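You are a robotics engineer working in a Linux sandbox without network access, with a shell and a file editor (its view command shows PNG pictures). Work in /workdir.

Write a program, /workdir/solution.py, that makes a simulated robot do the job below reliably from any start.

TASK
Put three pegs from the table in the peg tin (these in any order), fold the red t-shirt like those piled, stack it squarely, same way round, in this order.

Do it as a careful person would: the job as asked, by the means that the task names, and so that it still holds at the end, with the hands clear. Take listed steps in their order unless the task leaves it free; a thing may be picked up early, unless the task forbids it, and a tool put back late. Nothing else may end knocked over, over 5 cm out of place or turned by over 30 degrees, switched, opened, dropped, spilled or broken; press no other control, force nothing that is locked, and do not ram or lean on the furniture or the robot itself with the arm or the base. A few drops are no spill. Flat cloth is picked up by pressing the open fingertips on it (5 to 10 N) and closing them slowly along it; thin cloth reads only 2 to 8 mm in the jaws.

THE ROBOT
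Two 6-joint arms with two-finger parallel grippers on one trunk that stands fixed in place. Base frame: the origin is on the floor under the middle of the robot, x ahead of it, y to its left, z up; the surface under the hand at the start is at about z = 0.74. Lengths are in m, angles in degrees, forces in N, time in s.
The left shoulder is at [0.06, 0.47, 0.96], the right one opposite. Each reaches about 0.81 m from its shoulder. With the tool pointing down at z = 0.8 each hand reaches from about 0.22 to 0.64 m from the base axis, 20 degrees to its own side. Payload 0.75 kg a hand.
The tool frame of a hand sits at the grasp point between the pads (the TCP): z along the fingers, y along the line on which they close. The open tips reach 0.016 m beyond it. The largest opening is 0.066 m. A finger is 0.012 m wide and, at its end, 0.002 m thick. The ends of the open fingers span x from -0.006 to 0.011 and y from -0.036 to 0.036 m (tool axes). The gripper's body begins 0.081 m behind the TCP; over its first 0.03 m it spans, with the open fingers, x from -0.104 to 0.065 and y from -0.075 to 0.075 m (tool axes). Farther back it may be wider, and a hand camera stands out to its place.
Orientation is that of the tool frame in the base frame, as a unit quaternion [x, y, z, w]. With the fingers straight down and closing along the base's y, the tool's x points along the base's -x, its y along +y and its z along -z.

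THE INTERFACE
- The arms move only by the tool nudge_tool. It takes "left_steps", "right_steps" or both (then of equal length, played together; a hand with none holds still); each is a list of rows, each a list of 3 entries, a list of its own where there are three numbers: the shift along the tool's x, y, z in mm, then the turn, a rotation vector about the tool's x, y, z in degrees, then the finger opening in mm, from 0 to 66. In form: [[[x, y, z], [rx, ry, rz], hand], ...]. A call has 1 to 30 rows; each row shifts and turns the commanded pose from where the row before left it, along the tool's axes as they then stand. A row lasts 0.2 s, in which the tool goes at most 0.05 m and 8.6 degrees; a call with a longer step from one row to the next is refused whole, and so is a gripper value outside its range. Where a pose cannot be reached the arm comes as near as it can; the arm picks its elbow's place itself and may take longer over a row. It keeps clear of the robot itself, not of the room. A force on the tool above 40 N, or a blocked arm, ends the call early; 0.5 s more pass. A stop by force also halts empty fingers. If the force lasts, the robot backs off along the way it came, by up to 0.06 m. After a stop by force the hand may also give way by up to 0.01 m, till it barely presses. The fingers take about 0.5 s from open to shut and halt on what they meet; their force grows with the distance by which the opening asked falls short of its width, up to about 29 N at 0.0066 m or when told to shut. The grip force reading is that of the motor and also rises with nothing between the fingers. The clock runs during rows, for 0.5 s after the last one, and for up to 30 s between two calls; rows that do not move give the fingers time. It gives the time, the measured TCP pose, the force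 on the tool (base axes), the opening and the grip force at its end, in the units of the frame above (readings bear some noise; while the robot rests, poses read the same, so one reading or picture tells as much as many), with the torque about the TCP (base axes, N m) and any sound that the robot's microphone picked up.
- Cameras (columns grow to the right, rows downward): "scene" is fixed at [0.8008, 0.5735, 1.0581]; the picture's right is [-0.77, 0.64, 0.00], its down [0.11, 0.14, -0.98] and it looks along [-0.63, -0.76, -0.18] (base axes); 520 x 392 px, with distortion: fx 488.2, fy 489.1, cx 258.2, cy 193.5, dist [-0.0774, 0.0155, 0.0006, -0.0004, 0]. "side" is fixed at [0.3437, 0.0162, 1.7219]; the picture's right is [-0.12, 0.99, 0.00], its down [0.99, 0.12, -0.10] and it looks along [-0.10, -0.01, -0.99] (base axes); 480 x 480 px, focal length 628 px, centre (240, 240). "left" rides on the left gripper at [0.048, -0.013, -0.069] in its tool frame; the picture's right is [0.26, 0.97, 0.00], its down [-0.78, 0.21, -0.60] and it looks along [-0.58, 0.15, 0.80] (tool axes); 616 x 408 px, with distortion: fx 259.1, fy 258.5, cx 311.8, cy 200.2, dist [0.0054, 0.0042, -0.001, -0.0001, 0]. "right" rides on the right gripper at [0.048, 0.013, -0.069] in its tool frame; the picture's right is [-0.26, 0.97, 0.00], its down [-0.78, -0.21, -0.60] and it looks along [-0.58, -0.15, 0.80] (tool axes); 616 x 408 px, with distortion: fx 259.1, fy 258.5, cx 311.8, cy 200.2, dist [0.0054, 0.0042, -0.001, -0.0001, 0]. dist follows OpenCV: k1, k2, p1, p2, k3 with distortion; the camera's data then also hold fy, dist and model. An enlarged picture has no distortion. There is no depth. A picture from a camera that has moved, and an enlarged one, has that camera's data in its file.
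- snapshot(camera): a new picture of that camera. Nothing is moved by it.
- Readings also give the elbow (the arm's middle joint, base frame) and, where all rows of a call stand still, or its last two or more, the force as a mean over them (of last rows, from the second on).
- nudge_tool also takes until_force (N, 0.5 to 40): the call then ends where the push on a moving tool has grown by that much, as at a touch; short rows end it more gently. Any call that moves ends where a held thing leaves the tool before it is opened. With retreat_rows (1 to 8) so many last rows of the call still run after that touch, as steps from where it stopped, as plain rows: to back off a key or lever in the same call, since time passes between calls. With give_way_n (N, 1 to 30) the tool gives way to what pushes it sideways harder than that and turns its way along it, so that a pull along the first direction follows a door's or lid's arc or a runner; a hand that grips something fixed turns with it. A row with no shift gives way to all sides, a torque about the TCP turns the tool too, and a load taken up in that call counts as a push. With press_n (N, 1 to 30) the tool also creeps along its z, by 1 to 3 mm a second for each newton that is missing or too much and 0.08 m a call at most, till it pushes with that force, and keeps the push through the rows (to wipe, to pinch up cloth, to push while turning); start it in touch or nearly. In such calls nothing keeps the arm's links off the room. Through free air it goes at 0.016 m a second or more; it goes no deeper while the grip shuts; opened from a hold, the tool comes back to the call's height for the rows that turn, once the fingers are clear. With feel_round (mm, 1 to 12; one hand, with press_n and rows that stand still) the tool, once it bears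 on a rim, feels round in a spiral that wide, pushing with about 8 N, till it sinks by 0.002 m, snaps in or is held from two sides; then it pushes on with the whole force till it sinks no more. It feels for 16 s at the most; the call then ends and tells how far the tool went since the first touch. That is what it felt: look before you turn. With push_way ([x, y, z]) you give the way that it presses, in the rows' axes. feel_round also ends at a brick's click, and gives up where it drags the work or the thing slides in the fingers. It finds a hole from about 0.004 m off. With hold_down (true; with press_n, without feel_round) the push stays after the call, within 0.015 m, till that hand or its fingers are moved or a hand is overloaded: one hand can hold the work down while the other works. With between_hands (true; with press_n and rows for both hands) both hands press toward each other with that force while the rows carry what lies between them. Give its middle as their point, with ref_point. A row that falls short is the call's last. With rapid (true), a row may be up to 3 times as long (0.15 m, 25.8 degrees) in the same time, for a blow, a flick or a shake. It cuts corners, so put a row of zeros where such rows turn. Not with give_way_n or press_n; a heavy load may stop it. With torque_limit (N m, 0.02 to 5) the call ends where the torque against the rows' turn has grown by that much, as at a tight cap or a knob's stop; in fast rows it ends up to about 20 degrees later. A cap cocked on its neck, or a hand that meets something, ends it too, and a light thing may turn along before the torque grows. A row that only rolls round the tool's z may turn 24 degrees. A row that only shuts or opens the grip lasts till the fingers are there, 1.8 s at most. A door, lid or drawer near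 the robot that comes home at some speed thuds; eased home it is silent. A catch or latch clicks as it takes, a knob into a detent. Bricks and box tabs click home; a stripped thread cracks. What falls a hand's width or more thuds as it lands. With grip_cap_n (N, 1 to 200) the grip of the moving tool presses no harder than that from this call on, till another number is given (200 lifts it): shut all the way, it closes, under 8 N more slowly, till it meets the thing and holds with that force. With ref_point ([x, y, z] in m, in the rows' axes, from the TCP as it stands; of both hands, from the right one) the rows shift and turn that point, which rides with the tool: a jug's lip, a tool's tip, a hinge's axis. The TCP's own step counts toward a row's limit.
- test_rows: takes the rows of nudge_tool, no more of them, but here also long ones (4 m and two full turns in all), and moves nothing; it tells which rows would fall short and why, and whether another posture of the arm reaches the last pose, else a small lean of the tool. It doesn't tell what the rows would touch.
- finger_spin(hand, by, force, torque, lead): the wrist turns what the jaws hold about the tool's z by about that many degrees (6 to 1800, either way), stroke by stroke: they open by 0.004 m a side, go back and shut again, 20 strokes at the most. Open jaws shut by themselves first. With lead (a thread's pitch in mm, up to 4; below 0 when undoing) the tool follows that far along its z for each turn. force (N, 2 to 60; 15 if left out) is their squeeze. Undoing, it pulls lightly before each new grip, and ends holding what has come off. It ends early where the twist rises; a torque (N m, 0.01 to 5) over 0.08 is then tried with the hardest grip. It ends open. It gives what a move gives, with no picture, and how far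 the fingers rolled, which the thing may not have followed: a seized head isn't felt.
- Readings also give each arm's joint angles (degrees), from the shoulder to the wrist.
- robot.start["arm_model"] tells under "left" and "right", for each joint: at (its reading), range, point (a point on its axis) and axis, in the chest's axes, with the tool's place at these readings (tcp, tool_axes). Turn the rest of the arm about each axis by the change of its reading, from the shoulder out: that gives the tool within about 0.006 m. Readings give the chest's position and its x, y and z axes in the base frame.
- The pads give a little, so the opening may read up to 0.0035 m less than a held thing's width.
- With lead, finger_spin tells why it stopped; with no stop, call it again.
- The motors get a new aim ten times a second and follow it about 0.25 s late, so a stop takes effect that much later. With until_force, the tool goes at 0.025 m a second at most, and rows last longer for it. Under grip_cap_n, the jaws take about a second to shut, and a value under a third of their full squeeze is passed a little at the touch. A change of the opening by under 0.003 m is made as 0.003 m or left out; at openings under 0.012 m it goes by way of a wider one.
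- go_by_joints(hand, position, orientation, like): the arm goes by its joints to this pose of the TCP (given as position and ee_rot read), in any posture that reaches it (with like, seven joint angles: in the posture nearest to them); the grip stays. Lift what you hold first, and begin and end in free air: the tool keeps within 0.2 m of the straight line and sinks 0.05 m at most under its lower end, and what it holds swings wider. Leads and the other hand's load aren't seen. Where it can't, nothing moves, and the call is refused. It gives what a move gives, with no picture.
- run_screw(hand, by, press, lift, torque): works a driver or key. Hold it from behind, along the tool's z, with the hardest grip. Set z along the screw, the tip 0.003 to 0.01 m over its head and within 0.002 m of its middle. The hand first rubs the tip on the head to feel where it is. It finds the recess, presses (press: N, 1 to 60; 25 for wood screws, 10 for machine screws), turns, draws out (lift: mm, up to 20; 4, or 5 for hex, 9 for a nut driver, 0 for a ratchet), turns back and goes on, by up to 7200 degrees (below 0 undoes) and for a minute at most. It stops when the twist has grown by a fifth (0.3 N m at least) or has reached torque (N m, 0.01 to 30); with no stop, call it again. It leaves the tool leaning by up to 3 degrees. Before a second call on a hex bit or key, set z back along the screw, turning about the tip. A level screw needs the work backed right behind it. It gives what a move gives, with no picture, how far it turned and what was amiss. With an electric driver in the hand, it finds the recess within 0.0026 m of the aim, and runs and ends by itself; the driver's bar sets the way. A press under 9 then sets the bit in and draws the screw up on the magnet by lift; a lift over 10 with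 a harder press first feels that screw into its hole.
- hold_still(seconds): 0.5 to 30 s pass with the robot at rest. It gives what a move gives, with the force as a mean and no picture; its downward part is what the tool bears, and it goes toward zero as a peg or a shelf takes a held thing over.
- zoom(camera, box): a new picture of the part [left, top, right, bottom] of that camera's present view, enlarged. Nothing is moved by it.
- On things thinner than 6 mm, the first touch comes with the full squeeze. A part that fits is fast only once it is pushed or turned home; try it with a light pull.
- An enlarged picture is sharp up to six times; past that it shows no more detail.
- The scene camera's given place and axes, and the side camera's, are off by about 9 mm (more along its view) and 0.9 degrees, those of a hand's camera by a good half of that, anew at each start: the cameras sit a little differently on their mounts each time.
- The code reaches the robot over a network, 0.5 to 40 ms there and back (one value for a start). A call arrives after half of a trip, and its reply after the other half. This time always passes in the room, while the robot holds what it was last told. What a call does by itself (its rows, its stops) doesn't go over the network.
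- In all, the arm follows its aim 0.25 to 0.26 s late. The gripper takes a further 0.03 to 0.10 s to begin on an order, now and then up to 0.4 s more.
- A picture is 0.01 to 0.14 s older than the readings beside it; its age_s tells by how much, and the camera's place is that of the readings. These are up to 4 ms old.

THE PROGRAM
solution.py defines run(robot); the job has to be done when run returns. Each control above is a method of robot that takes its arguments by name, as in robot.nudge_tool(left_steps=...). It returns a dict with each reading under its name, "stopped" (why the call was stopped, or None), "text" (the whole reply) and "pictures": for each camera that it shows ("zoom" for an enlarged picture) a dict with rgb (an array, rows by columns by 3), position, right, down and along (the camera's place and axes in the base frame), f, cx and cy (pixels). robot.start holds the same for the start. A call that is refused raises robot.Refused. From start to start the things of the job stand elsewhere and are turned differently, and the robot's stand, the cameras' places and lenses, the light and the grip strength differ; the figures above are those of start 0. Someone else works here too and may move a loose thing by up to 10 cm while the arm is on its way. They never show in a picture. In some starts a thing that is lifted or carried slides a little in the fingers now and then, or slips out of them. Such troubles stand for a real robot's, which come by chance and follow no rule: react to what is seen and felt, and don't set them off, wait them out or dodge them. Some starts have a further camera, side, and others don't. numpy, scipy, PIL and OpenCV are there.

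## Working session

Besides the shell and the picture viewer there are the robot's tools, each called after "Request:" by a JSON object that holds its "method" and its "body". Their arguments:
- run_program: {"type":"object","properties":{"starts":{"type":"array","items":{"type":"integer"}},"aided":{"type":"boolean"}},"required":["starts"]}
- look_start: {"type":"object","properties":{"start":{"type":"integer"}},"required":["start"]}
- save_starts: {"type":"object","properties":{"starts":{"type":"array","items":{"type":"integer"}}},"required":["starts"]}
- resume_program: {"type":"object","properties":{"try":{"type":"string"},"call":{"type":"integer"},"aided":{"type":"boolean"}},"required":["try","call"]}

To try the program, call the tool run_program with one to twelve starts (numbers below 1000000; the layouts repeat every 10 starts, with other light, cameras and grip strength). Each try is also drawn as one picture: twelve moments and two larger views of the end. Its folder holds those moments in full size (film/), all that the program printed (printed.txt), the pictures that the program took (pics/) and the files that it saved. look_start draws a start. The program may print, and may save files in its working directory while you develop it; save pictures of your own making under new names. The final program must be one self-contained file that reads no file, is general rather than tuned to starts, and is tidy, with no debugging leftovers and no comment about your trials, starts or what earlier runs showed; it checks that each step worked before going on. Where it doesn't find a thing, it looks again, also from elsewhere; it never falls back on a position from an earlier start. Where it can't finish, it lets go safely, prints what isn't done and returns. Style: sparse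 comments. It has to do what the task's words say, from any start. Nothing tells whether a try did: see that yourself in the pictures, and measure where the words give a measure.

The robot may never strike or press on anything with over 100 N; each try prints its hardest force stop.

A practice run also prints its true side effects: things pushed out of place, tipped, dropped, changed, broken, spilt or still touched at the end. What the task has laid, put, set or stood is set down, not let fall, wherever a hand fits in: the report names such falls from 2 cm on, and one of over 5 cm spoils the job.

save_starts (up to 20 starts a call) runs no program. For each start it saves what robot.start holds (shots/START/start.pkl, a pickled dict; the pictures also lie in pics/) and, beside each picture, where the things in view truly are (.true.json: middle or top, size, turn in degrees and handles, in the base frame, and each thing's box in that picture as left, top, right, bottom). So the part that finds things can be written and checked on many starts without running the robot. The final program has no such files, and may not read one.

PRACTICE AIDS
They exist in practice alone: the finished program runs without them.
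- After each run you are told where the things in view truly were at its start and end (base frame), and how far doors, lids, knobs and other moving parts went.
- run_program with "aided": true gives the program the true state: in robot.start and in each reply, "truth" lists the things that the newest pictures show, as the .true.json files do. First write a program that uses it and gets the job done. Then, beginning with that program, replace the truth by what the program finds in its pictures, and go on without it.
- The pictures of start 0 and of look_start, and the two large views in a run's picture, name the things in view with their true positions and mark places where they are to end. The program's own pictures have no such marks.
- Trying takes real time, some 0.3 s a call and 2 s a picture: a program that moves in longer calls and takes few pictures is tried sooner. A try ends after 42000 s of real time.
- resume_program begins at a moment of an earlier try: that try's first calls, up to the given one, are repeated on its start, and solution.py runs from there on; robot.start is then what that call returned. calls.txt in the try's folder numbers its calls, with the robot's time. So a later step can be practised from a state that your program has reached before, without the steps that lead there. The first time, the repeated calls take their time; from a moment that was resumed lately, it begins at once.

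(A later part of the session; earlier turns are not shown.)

Request:
{"method": "run_program", "body": {"starts": [100,101,102,103,104,105,106,107,108,109,116,126], "aided": true}}

```text
start 100: the program ran to its end; ended at 88 s after 68 calls; force stops 0; side effects: none; picture: runs/020_start100/film.png
truly, at the start (base frame, m): peg middle [0.299, -0.151, 0.748], turned 75.0 degrees; peg tin top [0.486, -0.113, 0.744], turned 148.0 degrees; peg middle [0.39, -0.256, 0.748], turned -13.0 degrees; peg middle [0.369, -0.158, 0.748], turned -94.0 degrees; red t-shirt middle [0.431, 0.148, 0.773], its own corners (two of the hem, then the upper outer ends) [[0.406, 0.057, 0.742], [0.33, 0.216, 0.745], [0.404, 0.212, 0.741], [0.44, 0.129, 0.741]], the middle of its top edge [0.426, 0.216, 0.742], 18% lying open; folded yellow t-shirt middle [0.381, -0.444, 0.771], turned -89.0 degrees; folded blue t-shirt middle [0.38, -0.453, 0.75], turned -92.0 degrees; peg jaw middle [0.387, -0.245, 0.748], turned to -0.0 degrees (shut 0.0, open 17.0); peg jaw middle [0.379, -0.153, 0.748], turned to -0.0 degrees (shut 0.0, open 17.0); peg tin middle [0.486, -0.113, 0.76], turned 148.0 degrees; peg jaw middle [0.288, -0.153, 0.748], turned to -0.0 degrees (shut 0.0, open 17.0)
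truly, at the end (base frame, m): peg middle [0.502, -0.095, 0.752], turned 135.0 degrees; peg tin top [0.49, -0.115, 0.744], turned 149.0 degrees; peg middle [0.471, -0.125, 0.752], turned -49.0 degrees; peg middle [0.485, -0.101, 0.768], turned -50.0 degrees; red t-shirt middle [0.431, 0.148, 0.773], its own corners (two of the hem, then the upper outer ends) [[0.406, 0.057, 0.742], [0.33, 0.216, 0.745], [0.404, 0.212, 0.741], [0.44, 0.129, 0.741]], the middle of its top edge [0.426, 0.216, 0.742], 18% lying open; peg jaw middle [0.475, -0.115, 0.752], turned to -0.0 degrees (shut 0.0, open 17.0); peg jaw middle [0.49, -0.09, 0.768], turned to -0.0 degrees (shut 0.0, open 17.0); peg tin middle [0.49, -0.115, 0.76], turned 149.0 degrees; peg jaw middle [0.498, -0.106, 0.752], turned to -0.0 degrees (shut 0.0, open 17.0); folded yellow t-shirt middle [0.381, -0.444, 0.771], turned -89.0 degrees; folded blue t-shirt middle [0.38, -0.453, 0.75], turned -92.0 degrees
truly, parts that move: peg jaw turns from 0 (shut) to 17 (open) degrees: -0 at the start, -0 to -0 on the way, -0 at the end; peg jaw turns from 0 (shut) to 17 (open) degrees: -0 at the start, -0 to -0 on the way, -0 at the end; peg jaw turns from 0 (shut) to 17 (open) degrees: -0 at the start, -0 to -0 on the way, -0 at the end; peg jaw turns from 0 (shut) to 17 (open) degrees: -0 at the start, -0 to -0 on the way, -0 at the end; peg jaw turns from 0 (shut) to 17 (open) degrees: -0 at the start, -0 to -0 on the way, -0 at the end; peg jaw turns from 0 (shut) to 17 (open) degrees: -0 at the start, -0 to -0 on the way, -0 at the end; peg jaw turns from 0 (shut) to 17 (open) degrees: -0 at the start, -0 to -0 on the way, -0 at the end; peg jaw turns from 0 (shut) to 17 (open) degrees: -0 at the start, -0 to -0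 on the way, -0 at the end
pegs True
Done.

start 101: the program ran to its end; ended at 116 s after 94 calls; force stops 0; side effects: peg was let fall 3 cm into its place; picture: runs/020_start101/film.png
truly, at the start (base frame, m): peg middle [0.227, -0.165, 0.748], turned -128.0 degrees; peg tin top [0.693, -0.176, 0.744], turned -46.0 degrees; peg middle [0.265, -0.265, 0.748], turned 54.0 degrees; peg middle [0.33, -0.16, 0.748], turned 71.0 degrees; red t-shirt middle [0.376, 0.122, 0.773], its own corners (two of the hem, then the upper outer ends) [[0.3, 0.064, 0.742], [0.337, 0.237, 0.745], [0.393, 0.188, 0.741], [0.371, 0.101, 0.741]], the middle of its top edge [0.413, 0.178, 0.742], 18% lying open; folded yellow t-shirt middle [0.427, -0.459, 0.771], turned -95.0 degrees; folded blue t-shirt middle [0.425, -0.472, 0.75], turned -97.0 degrees; peg jaw middle [0.319, -0.162, 0.748], turned to -0.0 degrees (shut 0.0, open 17.0); peg jaw middle [0.238, -0.168, 0.748], turned to -0.0 degrees (shut 0.0, open 17.0); peg jaw middle [0.254, -0.263, 0.748], turned to -0.0 degrees (shut 0.0, open 17.0)
truly, at the end (base frame, m): peg middle [0.682, -0.161, 0.752], turned 15.0 degrees; peg tin top [0.693, -0.176, 0.744], turned -46.0 degrees; peg middle [0.723, -0.201, 0.747], turned 12.0 degrees; peg middle [0.694, -0.168, 0.752], turned -167.0 degrees; red t-shirt middle [0.376, 0.122, 0.773], its own corners (two of the hem, then the upper outer ends) [[0.3, 0.064, 0.742], [0.337, 0.237, 0.745], [0.393, 0.188, 0.741], [0.371, 0.101, 0.741]], the middle of its top edge [0.413, 0.178, 0.742], 18% lying open; folded yellow t-shirt middle [0.427, -0.459, 0.771], turned -95.0 degrees; folded blue t-shirt middle [0.425, -0.472, 0.75], turned -97.0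 degrees
truly, parts that move: peg jaw turns from 0 (shut) to 17 (open) degrees: -0 at the start, -0 to -0 on the way, -0 at the end; peg jaw turns from 0 (shut) to 17 (open) degrees: -0 at the start, -0 to -0 on the way, -0 at the end; peg jaw turns from 0 (shut) to 17 (open) degrees: -0 at the start, -0 to -0 on the way, -0 at the end; peg jaw turns from 0 (shut) to 17 (open) degrees: -0 at the start, -0 to -0 on the way, -0 at the end; peg jaw turns from 0 (shut) to 17 (open) degrees: -0 at the start, -0 to -0 on the way, -0 at the end; peg jaw turns from 0 (shut) to 17 (open) degrees: -0 at the start, -0 to -0 on the way, -0 at the end; peg jaw turns from 0 (shut) to 17 (open) degrees: -0 at the start, -0 to -0 on the way, -0 at the end; peg jaw turns from 0 (shut) to 17 (open) degrees: -0 at the start, -0 to -0 on the way, -0 at the end
pegs True
Done.

start 102: the program ran to its end; ended at 85 s after 64 calls; force stops 0; side effects: none; picture: runs/020_start102/film.png
truly, at the start (base frame, m): peg middle [0.258, -0.195, 0.748], turned -74.0 degrees; peg tin top [0.666, -0.174, 0.744], turned -2.0 degrees; peg middle [0.321, -0.187, 0.748], turned -62.0 degrees; peg middle [0.326, -0.266, 0.748], turned -165.0 degrees; red t-shirt middle [0.389, 0.129, 0.773], its own corners (two of the hem, then the upper outer ends) [[0.326, 0.058, 0.742], [0.329, 0.235, 0.745], [0.393, 0.198, 0.741], [0.389, 0.108, 0.741]], the middle of its top edge [0.415, 0.191, 0.742], 18% lying open; peg jaw middle [0.334, -0.275, 0.748], turned to -0.0 degrees (shut 0.0, open 17.0); peg jaw middle [0.327, -0.177, 0.748], turned to -0.0 degrees (shut 0.0, open 17.0); peg jaw middle [0.267, -0.187, 0.748], turned to -0.0 degrees (shut 0.0, open 17.0); folded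 yellow t-shirt middle [0.374, -0.487, 0.771], turned -63.0 degrees; folded blue t-shirt middle [0.377, -0.499, 0.75], turned -66.0 degrees; peg tin middle [0.666, -0.174, 0.76], turned -2.0 degrees
truly, at the end (base frame, m): peg middle [0.658, -0.188, 0.752], turned -165.0 degrees; peg tin top [0.666, -0.174, 0.744], turned -2.0 degrees; peg middle [0.657, -0.15, 0.752], turned -172.0 degrees; peg middle [0.671, -0.172, 0.747], turned -168.0 degrees; red t-shirt middle [0.389, 0.129, 0.773], its own corners (two of the hem, then the upper outer ends) [[0.326, 0.058, 0.742], [0.329, 0.235, 0.745], [0.393, 0.198, 0.741], [0.389, 0.108, 0.741]], the middle of its top edge [0.415, 0.191, 0.742], 18% lying open; folded yellow t-shirt middle [0.374, -0.487, 0.771], turned -63.0 degrees; folded blue t-shirt middle [0.377, -0.499, 0.75], turned -66.0 degrees
truly, parts that move: peg jaw turns from 0 (shut) to 17 (open) degrees: -0 at the start, -0 to -0 on the way, -0 at the end; peg jaw turns from 0 (shut) to 17 (open) degrees: -0 at the start, -0 to -0 on the way, -0 at the end; peg jaw turns from 0 (shut) to 17 (open) degrees: -0 at the start, -0 to -0 on the way, -0 at the end; peg jaw turns from 0 (shut) to 17 (open) degrees: -0 at the start, -0 to -0 on the way, -0 at the end; peg jaw turns from 0 (shut) to 17 (open) degrees: -0 at the start, -0 to -0 on the way, -0 at the end; peg jaw turns from 0 (shut) to 17 (open) degrees: -0 at the start, -0 to -0 on the way, -0 at the end; peg jaw turns from 0 (shut) to 17 (open) degrees: -0 at the start, -0 to -0 on the way, -0 at the end; peg jaw turns from 0 (shut) to 17 (open) degrees: -0 at the start, -0 to -0 on the way, -0 at the end
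pegs True
Done.

start 103: the program ran to its end; ended at 77 s after 64 calls; force stops 0; side effects: none; picture: runs/020_start103/film.png
truly, at the start (base frame, m): peg middle [0.31, -0.233, 0.748], turned 17.0 degrees; peg tin top [0.441, -0.056, 0.744], turned -111.0 degrees; peg middle [0.259, -0.169, 0.748], turned -142.0 degrees; peg middle [0.325, -0.15, 0.748], turned -87.0 degrees; red t-shirt middle [0.429, 0.186, 0.773], its own corners (two of the hem, then the upper outer ends) [[0.35, 0.134, 0.742], [0.398, 0.304, 0.745], [0.451, 0.251, 0.741], [0.423, 0.165, 0.741]], the middle of its top edge [0.47, 0.24, 0.742], 18% lying open; peg tin middle [0.441, -0.056, 0.76], turned -111.0 degrees; peg jaw middle [0.335, -0.144, 0.748], turned to -0.0 degrees (shut 0.0, open 17.0); folded yellow t-shirt middle [0.42, -0.393, 0.771], turned -95.0 degrees; peg jaw middle [0.302, -0.225, 0.748], turned to -0.0 degrees (shut 0.0, open 17.0); folded blue t-shirt middle [0.418, -0.405, 0.75], turned -98.0 degrees; peg jaw middle [0.269, -0.174, 0.748], turned to -0.0 degrees (shut 0.0, open 17.0)
truly, at the end (base frame, m): peg middle [0.453, -0.057, 0.752], turned -99.0 degrees; peg tin top [0.441, -0.056, 0.744], turned -111.0 degrees; peg middle [0.42, -0.056, 0.752], turned -95.0 degrees; peg middle [0.462, -0.066, 0.768], turned 80.0 degrees; red t-shirt middle [0.429, 0.186, 0.773], its own corners (two of the hem, then the upper outer ends) [[0.35, 0.134, 0.742], [0.398, 0.304, 0.745], [0.451, 0.251, 0.741], [0.423, 0.165, 0.741]], the middle of its top edge [0.47, 0.24, 0.742], 18% lying open; peg jaw middle [0.451, -0.069, 0.768], turned to -0.0 degrees (shut 0.0, open 17.0); folded yellow t-shirt middle [0.42, -0.393, 0.771],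 turned -95.0 degrees; peg jaw middle [0.431, -0.052, 0.752], turned to -0.0 degrees (shut 0.0, open 17.0); peg tin middle [0.441, -0.056, 0.76], turned -111.0 degrees; peg jaw middle [0.464, -0.054, 0.752], turned to -0.0 degrees (shut 0.0, open 17.0); folded blue t-shirt middle [0.418, -0.405, 0.75], turned -98.0 degrees
truly, parts that move: peg jaw turns from 0 (shut) to 17 (open) degrees: -0 at the start, -0 to -0 on the way, -0 at the end; peg jaw turns from 0 (shut) to 17 (open) degrees: -0 at the start, -0 to -0 on the way, -0 at the end; peg jaw turns from 0 (shut) to 17 (open) degrees: -0 at the start, -0 to -0 on the way, -0 at the end; peg jaw turns from 0 (shut) to 17 (open) degrees: -0 at the start, -0 to -0 on the way, -0 at the end; peg jaw turns from 0 (shut) to 17 (open) degrees: -0 at the start, -0 to -0 on the way, -0 at the end; peg jaw turns from 0 (shut) to 17 (open) degrees: -0 at the start, -0 to -0 on the way, -0 at the end; peg jaw turns from 0 (shut) to 17 (open) degrees: -0 at the start, -0 to -0 on the way, -0 at the end; peg jaw turns from 0 (shut) to 17 (open) degrees: -0 at the start, -0 to -0 on the way, -0 at the end
pegs True
Done.

start 104: the program ran to its end; ended at 86 s after 64 calls; force stops 0; side effects: none; picture: runs/020_start104/film.png
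truly, at the start (base frame, m): peg middle [0.351, -0.191, 0.748], turned -176.0 degrees; peg tin top [0.724, -0.215, 0.744], turned -2.0 degrees; peg middle [0.332, -0.124, 0.748], turned -69.0 degrees; peg middle [0.277, -0.195, 0.748], turned -89.0 degrees; red t-shirt middle [0.451, 0.157, 0.773], its own corners (two of the hem, then the upper outer ends) [[0.434, 0.064, 0.742], [0.344, 0.216, 0.745], [0.419, 0.218, 0.741], [0.462, 0.138, 0.741]], the middle of its top edge [0.44, 0.223, 0.742], 18% lying open; peg jaw middle [0.34, -0.116, 0.748], turned to -0.0 degrees (shut 0.0, open 17.0); peg jaw middle [0.357, -0.201, 0.748], turned to -0.0 degrees (shut 0.0, open 17.0); peg jaw middle [0.287, -0.189, 0.748], turned to -0.0 degrees (shut 0.0, open 17.0); folded yellow t-shirt middle [0.489, -0.375, 0.771], turned -103.0 degrees; folded blue t-shirt middle [0.486, -0.385, 0.75], turned -106.0 degrees
truly, at the end (base frame, m): peg middle [0.714, -0.194, 0.752], turned -165.0 degrees; peg tin top [0.724, -0.215, 0.744], turned -2.0 degrees; peg middle [0.714, -0.236, 0.752], turned 177.0 degrees; peg middle [0.737, -0.225, 0.747], turned 175.0 degrees; red t-shirt middle [0.451, 0.157, 0.773], its own corners (two of the hem, then the upper outer ends) [[0.434, 0.064, 0.742], [0.344, 0.216, 0.745], [0.419, 0.218, 0.741], [0.462, 0.138, 0.741]], the middle of its top edge [0.44, 0.223, 0.742], 18% lying open; folded yellow t-shirt middle [0.489, -0.375, 0.771], turned -103.0 degrees; folded blue t-shirt middle [0.486, -0.385, 0.75], turned -106.0 degrees
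truly, parts that move: peg jaw turns from 0 (shut) to 17 (open) degrees: -0 at the start, -0 to -0 on the way, -0 at the end; peg jaw turns from 0 (shut) to 17 (open) degrees: -0 at the start, -0 to -0 on the way, -0 at the end; peg jaw turns from 0 (shut) to 17 (open) degrees: -0 at the start, -0 to -0 on the way, -0 at the end; peg jaw turns from 0 (shut) to 17 (open) degrees: -0 at the start, -0 to -0 on the way, -0 at the end; peg jaw turns from 0 (shut) to 17 (open) degrees: -0 at the start, -0 to -0 on the way, -0 at the end; peg jaw turns from 0 (shut) to 17 (open) degrees: -0 at the start, -0 to -0 on the way, -0 at the end; peg jaw turns from 0 (shut) to 17 (open) degrees: -0 at the start, -0 to -0 on the way, -0 at the end; peg jaw turns from 0 (shut) to 17 (open) degrees: -0 at the start, -0 to -0 on the way, -0 at the end
pegs True
Done.

start 105: the program ran to its end; ended at 81 s after 64 calls; force stops 0; side effects: none; picture: runs/020_start105/film.png
truly, at the start (base frame, m): peg middle [0.357, -0.278, 0.748], turned 179.0 degrees; peg tin top [0.433, -0.059, 0.744], turned -5.0 degrees; peg middle [0.34, -0.179, 0.748], turned -92.0 degrees; peg middle [0.278, -0.142, 0.748], turned 158.0 degrees; red t-shirt middle [0.414, 0.184, 0.773], its own corners (two of the hem, then the upper outer ends) [[0.339, 0.125, 0.742], [0.373, 0.299, 0.745], [0.43, 0.251, 0.741], [0.41, 0.163, 0.741]], the middle of its top edge [0.45, 0.241, 0.742], 19% lying open; peg jaw middle [0.362, -0.288, 0.748], turned to -0.0 degrees (shut 0.0, open 17.0); peg jaw middle [0.351, -0.174, 0.748], turned to -0.0 degrees (shut 0.0, open 17.0); folded yellow t-shirt middle [0.403, -0.425, 0.771], turned -77.0 degrees; peg jaw middle [0.279, -0.154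, 0.748], turned to -0.0 degrees (shut 0.0, open 17.0); folded blue t-shirt middle [0.405, -0.428, 0.75], turned -79.0 degrees; peg tin middle [0.433, -0.059, 0.76], turned -5.0 degrees
truly, at the end (base frame, m): peg middle [0.439, -0.074, 0.752], turned -167.0 degrees; peg tin top [0.433, -0.059, 0.744], turned -5.0 degrees; peg middle [0.429, -0.036, 0.752], turned -169.0 degrees; peg middle [0.425, -0.062, 0.747], turned -170.0 degrees; red t-shirt middle [0.414, 0.184, 0.773], its own corners (two of the hem, then the upper outer ends) [[0.339, 0.125, 0.742], [0.373, 0.299, 0.745], [0.43, 0.251, 0.741], [0.41, 0.163, 0.741]], the middle of its top edge [0.45, 0.241, 0.742], 19% lying open; peg jaw middle [0.43, -0.061, 0.757], turned to -0.0 degrees (shut 0.0, open 17.0); peg jaw middle [0.446, -0.083, 0.752], turned to -0.0 degrees (shut 0.0, open 17.0); peg tin middle [0.433, -0.059, 0.76], turned -5.0 degrees; peg jaw middle [0.436, -0.045, 0.752], turned to -0.0 degrees (shut 0.0, open 17.0); folded yellow t-shirt middle [0.403, -0.425, 0.771], turned -77.0 degrees; folded blue t-shirt middle [0.405, -0.428, 0.75], turned -79.0 degrees
truly, parts that move: peg jaw turns from 0 (shut) to 17 (open) degrees: -0 at the start, -0 to -0 on the way, -0 at the end; peg jaw turns from 0 (shut) to 17 (open) degrees: -0 at the start, -0 to -0 on the way, -0 at the end; peg jaw turns from 0 (shut) to 17 (open) degrees: -0 at the start, -0 to -0 on the way, -0 at the end; peg jaw turns from 0 (shut) to 17 (open) degrees: -0 at the start, -0 to -0 on the way, -0 at the end; peg jaw turns from 0 (shut) to 17 (open) degrees: -0 at the start, -0 to -0 on the way, -0 at the end; peg jaw turns from 0 (shut) to 17 (open) degrees: -0 at the start, -0 to -0 on the way, -0 at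 the end; peg jaw turns from 0 (shut) to 17 (open) degrees: -0 at the start, -0 to -0 on the way, -0 at the end; peg jaw turns from 0 (shut) to 17 (open) degrees: -0 at the start, -0 to -0 on the way, -0 at the end
pegs True
Done.

start 106: the program ran to its end; ended at 81 s after 64 calls; force stops 0; side effects: none; picture: runs/020_start106/film.png
truly, at the start (base frame, m): peg middle [0.325, -0.361, 0.748], turned -162.0 degrees; peg tin top [0.614, -0.096, 0.744], turned 93.0 degrees; peg middle [0.327, -0.242, 0.748], turned 58.0 degrees; peg middle [0.391, -0.249, 0.748], turned -69.0 degrees; red t-shirt middle [0.356, 0.101, 0.773], its own corners (two of the hem, then the upper outer ends) [[0.311, 0.018, 0.742], [0.274, 0.191, 0.745], [0.345, 0.169, 0.741], [0.361, 0.08, 0.741]], the middle of its top edge [0.368, 0.168, 0.742], 18% lying open; peg jaw middle [0.333, -0.37, 0.748], turned to -0.0 degrees (shut 0.0, open 17.0); peg jaw middle [0.399, -0.241, 0.748], turned to -0.0 degrees (shut 0.0, open 17.0); peg jaw middle [0.315, -0.241, 0.748], turned to -0.0 degrees (shut 0.0, open 17.0); folded yellow t-shirt middle [0.462, -0.544, 0.771], turned -81.0 degrees; folded blue t-shirt middle [0.464, -0.547, 0.75], turned -84.0 degrees; peg tin middle [0.614, -0.096, 0.76], turned 93.0 degrees
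truly, at the end (base frame, m): peg middle [0.613, -0.112, 0.752], turned -136.0 degrees; peg tin top [0.614, -0.096, 0.744], turned 93.0 degrees; peg middle [0.624, -0.077, 0.752], turned 48.0 degrees; peg middle [0.608, -0.106, 0.761], turned -134.0 degrees; red t-shirt middle [0.356, 0.101, 0.773], its own corners (two of the hem, then the upper outer ends) [[0.311, 0.018, 0.742], [0.274, 0.191, 0.745], [0.345, 0.169, 0.741], [0.361, 0.08, 0.741]], the middle of its top edge [0.368, 0.168, 0.742], 18% lying open; peg jaw middle [0.617, -0.109, 0.767], turned to -0.0 degrees (shut 0.0, open 17.0)
truly, parts that move: peg jaw turns from 0 (shut) to 17 (open) degrees: -0 at the start, -0 to -0 on the way, -0 at the end; peg jaw turns from 0 (shut) to 17 (open) degrees: -0 at the start, -0 to -0 on the way, -0 at the end; peg jaw turns from 0 (shut) to 17 (open) degrees: -0 at the start, -0 to -0 on the way, -0 at the end; peg jaw turns from 0 (shut) to 17 (open) degrees: -0 at the start, -0 to -0 on the way, -0 at the end; peg jaw turns from 0 (shut) to 17 (open) degrees: -0 at the start, -0 to -0 on the way, -0 at the end; peg jaw turns from 0 (shut) to 17 (open) degrees: -0 at the start, -0 to -0 on the way, -0 at the end; peg jaw turns from 0 (shut) to 17 (open) degrees: -0 at the start, -0 to -0 on the way, -0 at the end; peg jaw turns from 0 (shut) to 17 (open) degrees: -0 at the start, -0 to -0 on the way, -0 at the end
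pegs True
Done.

start 107: the program ran to its end; ended at 90 s after 64 calls; force stops 1, the hardest at 40 N; side effects: none; picture: runs/020_start107/film.png
truly, at the start (base frame, m): peg middle [0.293, -0.2, 0.748], turned 14.0 degrees; peg tin top [0.431, -0.156, 0.744], turned -21.0 degrees; peg middle [0.236, -0.09, 0.748], turned -97.0 degrees; peg middle [0.222, -0.21, 0.748], turned 102.0 degrees; red t-shirt middle [0.294, 0.139, 0.773], its own corners (two of the hem, then the upper outer ends) [[0.265, 0.049, 0.742], [0.198, 0.213, 0.745], [0.272, 0.204, 0.741], [0.303, 0.119, 0.741]], the middle of its top edge [0.294, 0.206, 0.742], 18% lying open; folded yellow t-shirt middle [0.37, -0.382, 0.771], turned -79.0 degrees; peg tin middle [0.431, -0.156, 0.76], turned -21.0 degrees; peg jaw middle [0.286, -0.191, 0.748], turned to -0.0 degrees (shut 0.0, open 17.0); folded blue t-shirt middle [0.372, -0.384, 0.75], turned -82.0 degrees; peg jaw middle [0.213, -0.217, 0.748], turned to -0.0 degrees (shut 0.0, open 17.0); peg jaw middle [0.246, -0.086, 0.748], turned to -0.0 degrees (shut 0.0, open 17.0)
truly, at the end (base frame, m): peg middle [0.442, -0.143, 0.752], turned -36.0 degrees; peg tin top [0.431, -0.156, 0.744], turned -21.0 degrees; peg middle [0.418, -0.159, 0.752], turned 148.0 degrees; peg middle [0.433, -0.144, 0.763], turned -34.0 degrees; red t-shirt middle [0.294, 0.139, 0.773], its own corners (two of the hem, then the upper outer ends) [[0.265, 0.049, 0.742], [0.198, 0.213, 0.745], [0.272, 0.204, 0.741], [0.303, 0.119, 0.741]], the middle of its top edge [0.294, 0.206, 0.742], 18% lying open; peg jaw middle [0.435, -0.134, 0.767], turned to -0.0 degrees (shut 0.0, open 17.0); peg jaw middle [0.417, -0.171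, 0.752], turned to -0.0 degrees (shut 0.0, open 17.0); peg tin middle [0.431, -0.156, 0.76], turned -21.0 degrees; peg jaw middle [0.444, -0.132, 0.752], turned to -0.0 degrees (shut 0.0, open 17.0); folded yellow t-shirt middle [0.37, -0.382, 0.771], turned -79.0 degrees; folded blue t-shirt middle [0.372, -0.384, 0.75], turned -82.0 degrees
truly, parts that move: peg jaw turns from 0 (shut) to 17 (open) degrees: -0 at the start, -0 to -0 on the way, -0 at the end; peg jaw turns from 0 (shut) to 17 (open) degrees: -0 at the start, -0 to -0 on the way, -0 at the end; peg jaw turns from 0 (shut) to 17 (open) degrees: -0 at the start, -0 to -0 on the way, -0 at the end; peg jaw turns from 0 (shut) to 17 (open) degrees: -0 at the start, -0 to -0 on the way, -0 at the end; peg jaw turns from 0 (shut) to 17 (open) degrees: -0 at the start, -0 to -0 on the way, -0 at the end; peg jaw turns from 0 (shut) to 17 (open) degrees: -0 at the start, -0 to -0 on the way, -0 at the end; peg jaw turns from 0 (shut) to 17 (open) degrees: -0 at the start, -0 to -0 on the way, -0 at the end; peg jaw turns from 0 (shut) to 17 (open) degrees: -0 at the start, -0 to -0 on the way, -0 at the end
pegs True
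Done.

start 108: the program ran to its end; ended at 88 s after 75 calls; force stops 0; side effects: none; picture: runs/020_start108/film.png
truly, at the start (base frame, m): peg middle [0.274, -0.14, 0.748], turned -104.0 degrees; peg tin top [0.469, -0.159, 0.744], turned -123.0 degrees; peg middle [0.351, -0.148, 0.748], turned -81.0 degrees; peg middle [0.321, -0.228, 0.748], turned 4.0 degrees; red t-shirt middle [0.431, 0.138, 0.773], its own corners (two of the hem, then the upper outer ends) [[0.382, 0.057, 0.742], [0.354, 0.231, 0.745], [0.424, 0.206, 0.741], [0.435, 0.117, 0.741]], the middle of its top edge [0.446, 0.204, 0.742], 18% lying open; peg jaw middle [0.36, -0.141, 0.748], turned to -0.0 degrees (shut 0.0, open 17.0); peg jaw middle [0.285, -0.138, 0.748], turned to -0.0 degrees (shut 0.0, open 17.0); peg tin middle [0.469, -0.159, 0.76], turned -123.0 degrees; peg jaw middle [0.315, -0.218, 0.748], turned to -0.0 degrees (shut 0.0, open 17.0); folded yellow t-shirt middle [0.466, -0.4, 0.771], turned -72.0 degrees; folded blue t-shirt middle [0.468, -0.405, 0.75], turned -74.0 degrees
truly, at the end (base frame, m): peg middle [0.481, -0.156, 0.752], turned -107.0 degrees; peg tin top [0.469, -0.159, 0.744], turned -123.0 degrees; peg middle [0.45, -0.152, 0.752], turned -106.0 degrees; peg middle [0.488, -0.165, 0.768], turned 73.0 degrees; red t-shirt middle [0.431, 0.138, 0.773], its own corners (two of the hem, then the upper outer ends) [[0.382, 0.057, 0.742], [0.354, 0.231, 0.745], [0.424, 0.206, 0.741], [0.435, 0.117, 0.741]], the middle of its top edge [0.446, 0.204, 0.742], 18% lying open; peg jaw middle [0.477, -0.167, 0.768], turned to -0.0 degrees (shut 0.0, open 17.0); peg jaw middle [0.461, -0.149, 0.752], turned to -0.0 degrees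 (shut 0.0, open 17.0); peg tin middle [0.469, -0.159, 0.76], turned -123.0 degrees; peg jaw middle [0.493, -0.154, 0.752], turned to -0.0 degrees (shut 0.0, open 17.0); folded yellow t-shirt middle [0.466, -0.4, 0.771], turned -72.0 degrees; folded blue t-shirt middle [0.468, -0.405, 0.75], turned -74.0 degrees
truly, parts that move: peg jaw turns from 0 (shut) to 17 (open) degrees: -0 at the start, -0 to -0 on the way, -0 at the end; peg jaw turns from 0 (shut) to 17 (open) degrees: -0 at the start, -0 to -0 on the way, -0 at the end; peg jaw turns from 0 (shut) to 17 (open) degrees: -0 at the start, -0 to -0 on the way, -0 at the end; peg jaw turns from 0 (shut) to 17 (open) degrees: -0 at the start, -0 to -0 on the way, -0 at the end; peg jaw turns from 0 (shut) to 17 (open) degrees: -0 at the start, -0 to -0 on the way, -0 at the end; peg jaw turns from 0 (shut) to 17 (open) degrees: -0 at the start, -0 to -0 on the way, -0 at the end; peg jaw turns from 0 (shut) to 17 (open) degrees: -0 at the start, -0 to -0 on the way, -0 at the end; peg jaw turns from 0 (shut) to 17 (open) degrees: -0 at the start, -0 to -0 on the way, -0 at the end
pegs True
Done.

start 109: the program ran to its end; ended at 81 s after 64 calls; force stops 0; side effects: none; picture: runs/020_start109/film.png
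truly, at the start (base frame, m): peg middle [0.327, -0.089, 0.748], turned -74.0 degrees; peg tin top [0.663, -0.11, 0.744], turned -9.0 degrees; peg middle [0.291, -0.192, 0.748], turned 178.0 degrees; peg middle [0.262, -0.116, 0.748], turned -90.0 degrees; red t-shirt middle [0.348, 0.241, 0.773], its own corners (two of the hem, then the upper outer ends) [[0.323, 0.15, 0.742], [0.247, 0.31, 0.745], [0.322, 0.305, 0.741], [0.357, 0.222, 0.741]], the middle of its top edge [0.344, 0.308, 0.742], 18% lying open; peg jaw middle [0.335, -0.081, 0.748], turned to -0.0 degrees (shut 0.0, open 17.0); peg jaw middle [0.296, -0.202, 0.748], turned to -0.0 degrees (shut 0.0, open 17.0); peg jaw middle [0.272, -0.111, 0.748], turned to -0.0 degrees (shut 0.0, open 17.0); folded yellow t-shirt middle [0.383, -0.341, 0.771], turned -74.0 degrees; folded blue t-shirt middle [0.385, -0.344, 0.75], turned -76.0 degrees; peg tin middle [0.663, -0.11, 0.76], turned -9.0 degrees
truly, at the end (base frame, m): peg middle [0.639, -0.105, 0.752], turned -143.0 degrees; peg tin top [0.663, -0.11, 0.744], turned -9.0 degrees; peg middle [0.673, -0.111, 0.752], turned -138.0 degrees; peg middle [0.639, -0.105, 0.768], turned -145.0 degrees; red t-shirt middle [0.348, 0.241, 0.773], its own corners (two of the hem, then the upper outer ends) [[0.323, 0.15, 0.742], [0.247, 0.31, 0.745], [0.322, 0.305, 0.741], [0.357, 0.222, 0.741]], the middle of its top edge [0.344, 0.308, 0.742], 18% lying open; folded yellow t-shirt middle [0.383, -0.341, 0.771], turned -74.0 degrees; folded blue t-shirt middle [0.385, -0.344, 0.75], turned -76.0 degrees
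truly, parts that move: peg jaw turns from 0 (shut) to 17 (open) degrees: -0 at the start, -0 to -0 on the way, -0 at the end; peg jaw turns from 0 (shut) to 17 (open) degrees: -0 at the start, -0 to -0 on the way, -0 at the end; peg jaw turns from 0 (shut) to 17 (open) degrees: -0 at the start, -0 to -0 on the way, -0 at the end; peg jaw turns from 0 (shut) to 17 (open) degrees: -0 at the start, -0 to -0 on the way, -0 at the end; peg jaw turns from 0 (shut) to 17 (open) degrees: -0 at the start, -0 to -0 on the way, -0 at the end; peg jaw turns from 0 (shut) to 17 (open) degrees: -0 at the start, -0 to -0 on the way, -0 at the end; peg jaw turns from 0 (shut) to 17 (open) degrees: -0 at the start, -0 to -0 on the way, -0 at the end; peg jaw turns from 0 (shut) to 17 (open) degrees: -0 at the start, -0 to -0 on the way, -0 at the end
pegs True
Done.

start 116: the program ran to its end; ended at 98 s after 78 calls; force stops 0; side effects: none; picture: runs/020_start116/film.png
truly, at the start (base frame, m): peg middle [0.325, -0.361, 0.748], turned -162.0 degrees; peg tin top [0.614, -0.096, 0.744], turned 93.0 degrees; peg middle [0.327, -0.242, 0.748], turned 58.0 degrees; peg middle [0.391, -0.249, 0.748], turned -69.0 degrees; red t-shirt middle [0.356, 0.101, 0.773], its own corners (two of the hem, then the upper outer ends) [[0.311, 0.018, 0.742], [0.274, 0.191, 0.745], [0.345, 0.169, 0.741], [0.361, 0.08, 0.741]], the middle of its top edge [0.368, 0.168, 0.742], 18% lying open; peg jaw middle [0.333, -0.37, 0.748], turned to -0.0 degrees (shut 0.0, open 17.0); peg jaw middle [0.399, -0.241, 0.748], turned to -0.0 degrees (shut 0.0, open 17.0); folded yellow t-shirt middle [0.462, -0.544, 0.771], turned -81.0 degrees; peg jaw middle [0.315, -0.241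, 0.748], turned to -0.0 degrees (shut 0.0, open 17.0); folded blue t-shirt middle [0.464, -0.547, 0.75], turned -84.0 degrees
truly, at the end (base frame, m): peg middle [0.609, -0.111, 0.752], turned -131.0 degrees; peg tin top [0.614, -0.096, 0.744], turned 93.0 degrees; peg middle [0.627, -0.072, 0.752], turned 46.0 degrees; peg middle [0.612, -0.11, 0.768], turned -133.0 degrees; red t-shirt middle [0.356, 0.101, 0.773], its own corners (two of the hem, then the upper outer ends) [[0.311, 0.018, 0.742], [0.274, 0.191, 0.745], [0.345, 0.169, 0.741], [0.361, 0.08, 0.741]], the middle of its top edge [0.368, 0.168, 0.742], 18% lying open
truly, parts that move: peg jaw turns from 0 (shut) to 17 (open) degrees: -0 at the start, -0 to -0 on the way, -0 at the end; peg jaw turns from 0 (shut) to 17 (open) degrees: -0 at the start, -0 to -0 on the way, -0 at the end; peg jaw turns from 0 (shut) to 17 (open) degrees: -0 at the start, -0 to -0 on the way, -0 at the end; peg jaw turns from 0 (shut) to 17 (open) degrees: -0 at the start, -0 to -0 on the way, -0 at the end; peg jaw turns from 0 (shut) to 17 (open) degrees: -0 at the start, -0 to -0 on the way, -0 at the end; peg jaw turns from 0 (shut) to 17 (open) degrees: -0 at the start, -0 to -0 on the way, -0 at the end; peg jaw turns from 0 (shut) to 17 (open) degrees: -0 at the start, -0 to -0 on the way, -0 at the end; peg jaw turns from 0 (shut) to 17 (open) degrees: -0 at the start, -0 to -0 on the way, -0 at the end
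pegs True
Done.

start 126: the program ran to its end; ended at 80 s after 64 calls; force stops 0; side effects: none; picture: runs/020_start126/film.png
truly, at the start (base frame, m): peg middle [0.325, -0.361, 0.748], turned -162.0 degrees; peg tin top [0.614, -0.096, 0.744], turned 93.0 degrees; peg middle [0.327, -0.242, 0.748], turned 58.0 degrees; peg middle [0.392, -0.249, 0.748], turned -69.0 degrees; red t-shirt middle [0.356, 0.101, 0.773], its own corners (two of the hem, then the upper outer ends) [[0.311, 0.018, 0.742], [0.274, 0.191, 0.745], [0.345, 0.169, 0.741], [0.361, 0.08, 0.741]], the middle of its top edge [0.368, 0.168, 0.742], 18% lying open; peg jaw middle [0.333, -0.369, 0.748], turned to -0.0 degrees (shut 0.0, open 17.0); peg jaw middle [0.315, -0.241, 0.748], turned to -0.0 degrees (shut 0.0, open 17.0); peg jaw middle [0.399, -0.241, 0.748], turned to -0.0 degrees (shut 0.0, open 17.0); folded yellow t-shirt middle [0.462, -0.544, 0.771], turned -81.0 degrees; peg tin middle [0.614, -0.096, 0.76], turned 93.0 degrees; folded blue t-shirt middle [0.464, -0.546, 0.75], turned -84.0 degrees
truly, at the end (base frame, m): peg middle [0.616, -0.111, 0.752], turned -132.0 degrees; peg tin top [0.614, -0.096, 0.744], turned 93.0 degrees; peg middle [0.63, -0.073, 0.752], turned 50.0 degrees; peg middle [0.618, -0.109, 0.768], turned -134.0 degrees; red t-shirt middle [0.356, 0.101, 0.773], its own corners (two of the hem, then the upper outer ends) [[0.311, 0.018, 0.742], [0.274, 0.191, 0.745], [0.345, 0.169, 0.741], [0.361, 0.08, 0.741]], the middle of its top edge [0.368, 0.168, 0.742], 18% lying open
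truly, parts that move: peg jaw turns from 0 (shut) to 17 (open) degrees: -0 at the start, -0 to -0 on the way, -0 at the end; peg jaw turns from 0 (shut) to 17 (open) degrees: -0 at the start, -0 to -0 on the way, -0 at the end; peg jaw turns from 0 (shut) to 17 (open) degrees: -0 at the start, -0 to -0 on the way, -0 at the end; peg jaw turns from 0 (shut) to 17 (open) degrees: -0 at the start, -0 to -0 on the way, -0 at the end; peg jaw turns from 0 (shut) to 17 (open) degrees: -0 at the start, -0 to -0 on the way, -0 at the end; peg jaw turns from 0 (shut) to 17 (open) degrees: -0 at the start, -0 to -0 on the way, -0 at the end; peg jaw turns from 0 (shut) to 17 (open) degrees: -0 at the start, -0 to -0 on the way, -0 at the end; peg jaw turns from 0 (shut) to 17 (open) degrees: -0 at the start, -0 to -0 on the way, -0 at the end
pegs True
Done.
```

```bash
cd /workdir; for s in 101 107; do echo == $s; sed -n '/^pile/,$p' runs/020_start$s/log.txt | grep -v "^     l " | paste -sd' ' | sed 's/ #/\n#/g; s/<stow_pegs<work<<module>//; s/<stow_pegs<work//g; s/<<module>//g; s/real [0-9]*//g; s/  */ /g' | cut -c1-200; done
```

```text
== 101
pile [0.428, -0.459, -3.435] 0.22 0.182 0.778 tin [0.695, -0.17, 135.035] pegs [0.234, -0.167, 53.204] [0.327, -0.16, 72.12] [0.263, -0.263, 54.916]
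#19 look_at<seek_tin rows 5 t 29.0 r [0.523, -0.252, 1.02] [25.0, -2.0, -1.0] e [-2.0, 3.0, 1.0] F [-11.5, -4.4, -4.5] w 66.0
#23 aim_at_peg<pick_peg rows 8 t 31.6 r [0.318, -0.187, 0.82] [72.0, 6.0, 20.0] e [4.0, -1.0, 7.0] F [1.1, 1.6, 2.8] w 66.0
#25 aim_at_peg<pick_peg rows 2 t 32.7 r [0.32, -0.184, 0.805] [72.0, 6.0, 20.0] e [4.0, -2.0, 5.0] F [0.2, -0.4, 2.9] w 66.0
#27 pick_peg rows 5 t 34.3 r [0.324, -0.16, 0.743] [73.0, 6.0, 20.0] e [0.0, -5.0, 3.0] F [-2.3, -1.8, 2.7] w 36.0
#28 pick_peg rows 9 t 37.5 r [0.324, -0.16, 0.783] [73.0, 6.0, 20.0] e [-2.0, -5.0, -7.0] F [0.7, -0.1, -3.7] w 14.0
#29 place_peg rows 7 t 39.7 r [0.529, -0.156, 0.833] [39.0, 21.0, 13.0] e [-4.0, -2.0, -15.0] F [0.6, -0.3, -4.0] w 14.0
#31 place_peg rows 5 t 41.3 r [0.678, -0.154, 0.811] [15.0, 31.0, 8.0] e [-3.0, 1.0, -2.0] F [-4.7, -2.9, 0.7] w 14.2
#32 place_peg rows 5 t 42.8 r [0.682, -0.155, 0.761] [15.0, 31.0, 8.0] e [-4.0, 3.0, -2.0] F [-12.0, -7.1, 2.5] w 14.2
#33 place_peg rows 6 t 45.2 r [0.682, -0.155, 0.85] [15.0, 31.0, 8.0] e [-6.0, 0.0, -24.0] F [0.0, 0.1, -3.3] w 23.2
#35 aim_at_peg<pick_peg rows 11 t 48.1 r [0.266, -0.26, 0.82] [55.0, -2.0, -2.0] e [6.0, 1.0, 7.0] F [1.2, 0.5, 1.8] w 65.8
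#37 aim_at_peg<pick_peg rows 2 t 49.1 r [0.265, -0.261, 0.805] [55.0, -2.0, -2.0] e [5.0, 1.0, 5.0] F [0.9, 0.8, 2.3] w 65.8
#39 pick_peg rows 5 t 50.8 r [0.259, -0.265, 0.74] [55.0, -2.0, -2.0] e [7.0, 1.0, 5.0] F [0.9, 0.7, 2.5] w 36.0
#40 pick_peg rows 9 t 53.3 r [0.259, -0.265, 0.78] [55.0, -2.0, -2.0] e [2.0, -3.0, -2.0] F [1.2, 1.6, -2.7] w 14.4
#41 pick_peg rows 5 t 54.9 r [0.308, -0.262, 0.742] [55.0, -2.0, -2.0] e [-1.0, -2.0, 3.0] F [-3.2, -1.9, 2.5] w 14.4
#42 pick_peg rows 4 t 57.2 r [0.309, -0.26, 0.782] [55.0, -2.0, -2.0] e [-3.0, -4.0, -6.0] F [-0.9, 0.1, -2.8] w 30.4
#43 look_at<seek_tin<seek_pegs<stow_pegs rows 9 t 59.5 r [0.524, -0.252, 1.02] [25.0, -2.0, -1.0] e [-2.0, 1.0, -1.0] F [-9.6, -4.0, -3.5] w 65.6
#46 seek_pegs rows 8 t 62.0 r [0.27, -0.23, 1.07] [-0.0, -8.0, 0.0] e [3.0, -2.0, -0.0] F [5.4, 4.4, 2.8] w 65.6
#50 aim_at_peg<pick_peg rows 9 t 64.8 r [0.298, -0.277, 0.82] [52.0, 7.0, 9.0] e [4.0, 1.0, 4.0] F [0.5, 1.5, 2.1] w 65.6
#52 aim_at_peg<pick_peg rows 2 t 65.8 r [0.3, -0.275, 0.805] [52.0, 7.0, 9.0] e [3.0, 0.0, 4.0] F [0.5, 1.6, 2.6] w 65.6
#54 pick_peg rows 5 t 67.4 r [0.304, -0.266, 0.742] [52.0, 7.0, 9.0] e [1.0, -6.0, 2.0] F [-2.6, -3.2, 2.5] w 36.0
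#55 pick_peg rows 9 t 70.4 r [0.304, -0.266, 0.782] [52.0, 7.0, 9.0] e [-1.0, -6.0, -4.0] F [-0.6, -1.5, -3.8] w 14.0
#56 place_peg rows 8 t 72.7 r [0.54, -0.221, 0.843] [30.0, 24.0, 10.0] e [-4.0, -1.0, -13.0] F [-0.6, 0.6, -3.3] w 14.0
#58 place_peg rows 5 t 74.3 r [0.712, -0.188, 0.821] [15.0, 37.0, 10.0] e [-1.0, 4.0, -3.0] F [-9.9, -4.6, 0.7] w 14.0
#59 place_peg rows 5 t 75.8 r [0.714, -0.192, 0.769] [15.0, 37.0, 10.0] e [-0.0, 6.0, 3.0] F [2.2, 1.1, 1.2] w 14.0
#60 place_peg rows 6 t 77.7 r [0.714, -0.192, 0.85] [15.0, 37.0, 10.0] e [-6.0, 1.0, -25.0] F [-0.6, 1.0, -3.7] w 23.0
#62 aim_at_peg<pick_peg rows 12 t 80.8 r [0.261, -0.133, 0.82] [52.0, -19.0, -24.0] e [6.0, -2.0, 5.0] F [0.9, 1.7, 1.9] w 65.8
#64 aim_at_peg<pick_peg rows 2 t 81.8 r [0.254, -0.141, 0.805] [53.0, -19.0, -24.0] e [6.0, -3.0, 2.0] F [1.8, 2.6, 0.1] w 65.8
#66 pick_peg rows 5 t 83.5 r [0.227, -0.166, 0.748] [53.0, -19.0, -24.0] e [9.0, -1.0, 3.0] F [1.6, 0.7, 2.0] w 36.0
#67 pick_peg rows 9 t 86.2 r [0.227, -0.166, 0.788] [53.0, -19.0, -24.0] e [5.0, -4.0, -5.0] F [3.9, 4.0, -3.7] w 14.6
#68 pick_peg rows 6 t 87.9 r [0.308, -0.166, 0.75] [53.0, -19.0, -24.0] e [1.0, -3.0, 1.0] F [-3.4, -2.9, 2.0] w 14.6
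#69 pick_peg rows 4 t 89.9 r [0.322, -0.148, 0.79] [53.0, -19.0, -24.0] e [2.0, -4.0, -2.0] F [-3.6, -3.8, 0.3] w 29.6
#70 look_at<seek_tin<seek_pegs<stow_pegs rows 9 t 92.2 r [0.523, -0.252, 1.02] [25.0, -2.0, -1.0] e [-2.0, -1.0, -1.0] F [-9.0, -5.1, -4.6] w 66.0
#73 seek_pegs rows 8 t 94.5 r [0.27, -0.23, 1.07] [-0.0, -8.0, 0.0] e [3.0, -2.0, -0.0] F [4.2, 4.2, 2.6] w 66.0
#77 aim_at_peg<pick_peg rows 9 t 97.3 r [0.295, -0.189, 0.82] [55.0, 10.0, 15.0] e [5.0, -1.0, 6.0] F [1.2, 1.1, 2.4] w 66.0
#79 aim_at_peg<pick_peg rows 2 t 98.3 r [0.299, -0.185, 0.805] [55.0, 10.0, 15.0] e [3.0, -3.0, 4.0] F [-0.3, -0.9, 2.1] w 66.0
#81 pick_peg rows 5 t 100.0 r [0.307, -0.165, 0.744] [55.0, 10.0, 15.0] e [2.0, -8.0, 3.0] F [-2.5, -3.8, 2.1] w 36.2
#82 pick_peg rows 9 t 103.7 r [0.307, -0.165, 0.784] [55.0, 10.0, 15.0] e [1.0, -8.0, -5.0] F [1.1, -0.3, -3.3] w 15.0
#83 place_peg rows 8 t 106.0 r [0.532, -0.168, 0.837] [32.0, 24.0, 11.0] e [-6.0, -3.0, -16.0] F [-1.0, 0.6, -2.9] w 15.2
#85 place_peg rows 5 t 107.6 r [0.695, -0.17, 0.815] [15.0, 34.0, 9.0] e [0.0, -1.0, -4.0] F [-11.6, -5.5, 1.0] w 15.2
#86 place_peg rows 5 t 109.1 r [0.695, -0.169, 0.766] [15.0, 34.0, 9.0] e [2.0, -2.0, 4.0] F [2.4, 0.9, 2.2] w 15.2
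#87 place_peg rows 6 t 110.8 r [0.695, -0.169, 0.85] [15.0, 34.0, 9.0] e [-3.0, -4.0, -24.0] F [0.7, 0.4, -3.1] w 24.0
#88 look_at<seek_tin<seek_pegs<stow_pegs rows 6 t 112.5 r [0.523, -0.251, 1.02] [25.0, -2.0, -1.0] e [1.0, 2.0, -12.0] F [-1.4, 0.8, -2.6] w 66.0
#91 seek_pegs rows 8 t 115.0 r [0.27, -0.23, 1.07] [-0.0, -8.0, 0.0] e [3.0, -3.0, -1.0] F [5.4, 3.0, 2.3] w 66.0
#94 <module><_run_code<_run_module_as_main rows 3 t 116.3 r [0.3, -0.2, 1.05] [-0.0, -0.0, 0.0] e [-3.0, -6.0, -0.0] F [-4.1, -4.3, -2.9] w 66.0
== 107
pile [0.365, -0.387, 12.129] 0.221 0.183 0.778 tin [0.429, -0.158, 159.309] pegs [0.289, -0.198, 14.514] [0.238, -0.09, 82.833] [0.215, -0.215, 101.345]
#19 look_at<seek_tin rows 7 t 30.6 r [0.353, -0.223, 1.02] [40.0, -11.0, -10.0] e [3.0, 1.0, -5.0] F [6.2, 5.4, 2.1] w 66.0
#23 aim_at_peg<pick_peg rows 6 t 32.6 r [0.289, -0.198, 0.82] [15.0, 0.0, -0.0] e [4.0, -0.0, 8.0] F [1.2, 0.2, 2.8] w 66.0
#25 aim_at_peg<pick_peg rows 2 t 33.8 r [0.29, -0.197, 0.805] [13.0, 0.0, -0.0] e [4.0, 1.0, 6.0] F [0.5, 0.0, 1.4] w 66.0
#27 pick_peg rows 5 t 35.5 r [0.287, -0.198, 0.739] [14.0, 0.0, -0.0] e [5.0, 1.0, 5.0] F [0.6, 0.2, 2.2] w 36.2
#28 pick_peg rows 9 t 38.0 r [0.287, -0.198, 0.779] [14.0, 0.0, -0.0] e [2.0, -3.0, -3.0] F [2.4, 2.8, -3.0] w 14.7
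#29 place_peg rows 3 t 39.2 r [0.287, -0.198, 0.825] [14.0, 0.0, -0.0] e [-1.0, -6.0, -6.0] F [0.4, 0.0, -3.7] w 14.7
#31 place_peg rows 8 t 41.4 r [0.442, -0.146, 0.803] [-35.0, 0.0, -0.0] e [-1.0, 1.0, 2.0] F [-5.3, -4.9, 0.7] w 14.7
#32 place_peg rows 5 t 42.9 r [0.442, -0.147, 0.752] [-35.0, 0.0, -0.0] e [2.0, 4.0, 7.0] F [0.6, 0.5, 1.0] w 14.7
#33 place_peg rows 7 t 45.0 r [0.442, -0.147, 0.85] [-35.0, 0.0, -0.0] e [-3.0, -1.0, -10.0] F [0.1, 0.7, -2.7] w 23.7
#35 aim_at_peg<pick_peg rows 17 t 49.2 r [0.263, -0.093, 0.816] [83.0, -18.0, 2.0] e [5.0, -1.0, 3.0] F [-0.8, -0.9, 2.0] w 65.9
#37 aim_at_peg<pick_peg rows 2 t 50.3 r [0.258, -0.092, 0.801] [83.0, -18.0, 2.0] e [6.0, -0.0, 5.0] F [0.4, 2.1, 1.0] w 65.9
#39 pick_peg rows 5 t 52.0 r [0.233, -0.089, 0.742] [83.0, -18.0, 2.0] e [7.0, 0.0, 5.0] F [0.5, 0.6, 2.8] w 36.4
#40 pick_peg rows 9 t 54.6 r [0.233, -0.089, 0.78] [83.0, -18.0, 2.0] e [2.0, -5.0, -10.0] F [1.0, 1.3, -3.2] w 14.6
#41 place_peg rows 7 t 56.6 r [0.291, -0.114, 0.825] [45.0, -12.0, 2.0] e [-3.0, -4.0, -10.0] F [0.3, 0.7, -3.9] w 14.6
#43 place_peg rows 12 t 59.6 r [0.416, -0.17, 0.803] [-35.0, 0.0, -0.0] e [-0.0, 3.0, 4.0] F [0.5, -0.1, 1.5] w 14.3
#44 place_peg rows 5 t 61.1 r [0.416, -0.173, 0.75] [-35.0, 0.0, -0.0] e [4.0, 4.0, 5.0] F [0.5, 1.2, 2.4] w 14.3
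#45 place_peg rows 7 t 63.2 r [0.416, -0.173, 0.85] [-35.0, 0.0, -0.0] e [-2.0, -2.0, -11.0] F [0.3, 0.3, -3.6] w 23.3
#47 aim_at_peg<pick_peg rows 20 t 67.9 r [0.262, -0.228, 0.814] [101.0, -32.0, 9.0] e [2.0, 1.0, 6.0] F [-0.3, 1.0, 1.9] w 66.0
#49 aim_at_peg<pick_peg rows 2 t 68.9 r [0.255, -0.224, 0.799] [103.0, -32.0, 9.0] e [5.0, 2.0, 4.0] F [1.1, 0.8, 1.9] w 66.0
#51 pick_peg rows 5 t 70.6 r [0.212, -0.215, 0.746] [103.0, -32.0, 9.0] e [8.0, 1.0, 6.0] F [3.8, -2.4, 10.7] w 35.6
#52 pick_peg rows 9 t 72.9 FAILED stopped in row 8 (right hand): the force on the tool passed its limit at 40 N (the readings are from after the stop); the commanded pose is now the measured one r [0.
#53 place_peg rows 6 t 74.7 r [0.262, -0.198, 0.836] [74.0, -25.0, 7.0] e [-3.0, -3.0, -7.0] F [-0.9, 0.3, -3.4] w 14.1
#55 place_peg rows 16 t 78.5 r [0.427, -0.14, 0.814] [-35.0, 0.0, -0.0] e [1.0, -1.0, 3.0] F [1.2, 1.1, 1.9] w 14.0
#56 place_peg rows 5 t 80.0 r [0.426, -0.139, 0.759] [-35.0, 0.0, -0.0] e [4.0, 1.0, 9.0] F [-1.4, -2.3, 10.3] w 14.0
#57 place_peg rows 6 t 82.8 r [0.426, -0.139, 0.85] [-35.0, 0.0, -0.0] e [-3.0, -7.0, -16.0] F [-0.1, 1.0, -3.0] w 23.0
#58 look_at<seek_tin<seek_pegs<stow_pegs rows 10 t 85.4 r [0.352, -0.223, 1.02] [40.0, -11.0, -10.0] e [-4.0, 0.0, -11.0] F [-0.5, 0.1, -2.1] w 66.0
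#61 seek_pegs rows 10 t 88.2 r [0.27, -0.23, 1.07] [-0.0, -8.0, 0.0] e [2.0, -1.0, -4.0] F [4.3, 3.6, 2.8] w 66.0
#64 <module><_run_code<_run_module_as_main rows 3 t 89.5 r [0.3, -0.2, 1.05] [-0.0, -0.0, 0.0] e [-4.0, -3.0, -2.0] F [-3.0, -4.7, -2.6] w 66.0
```

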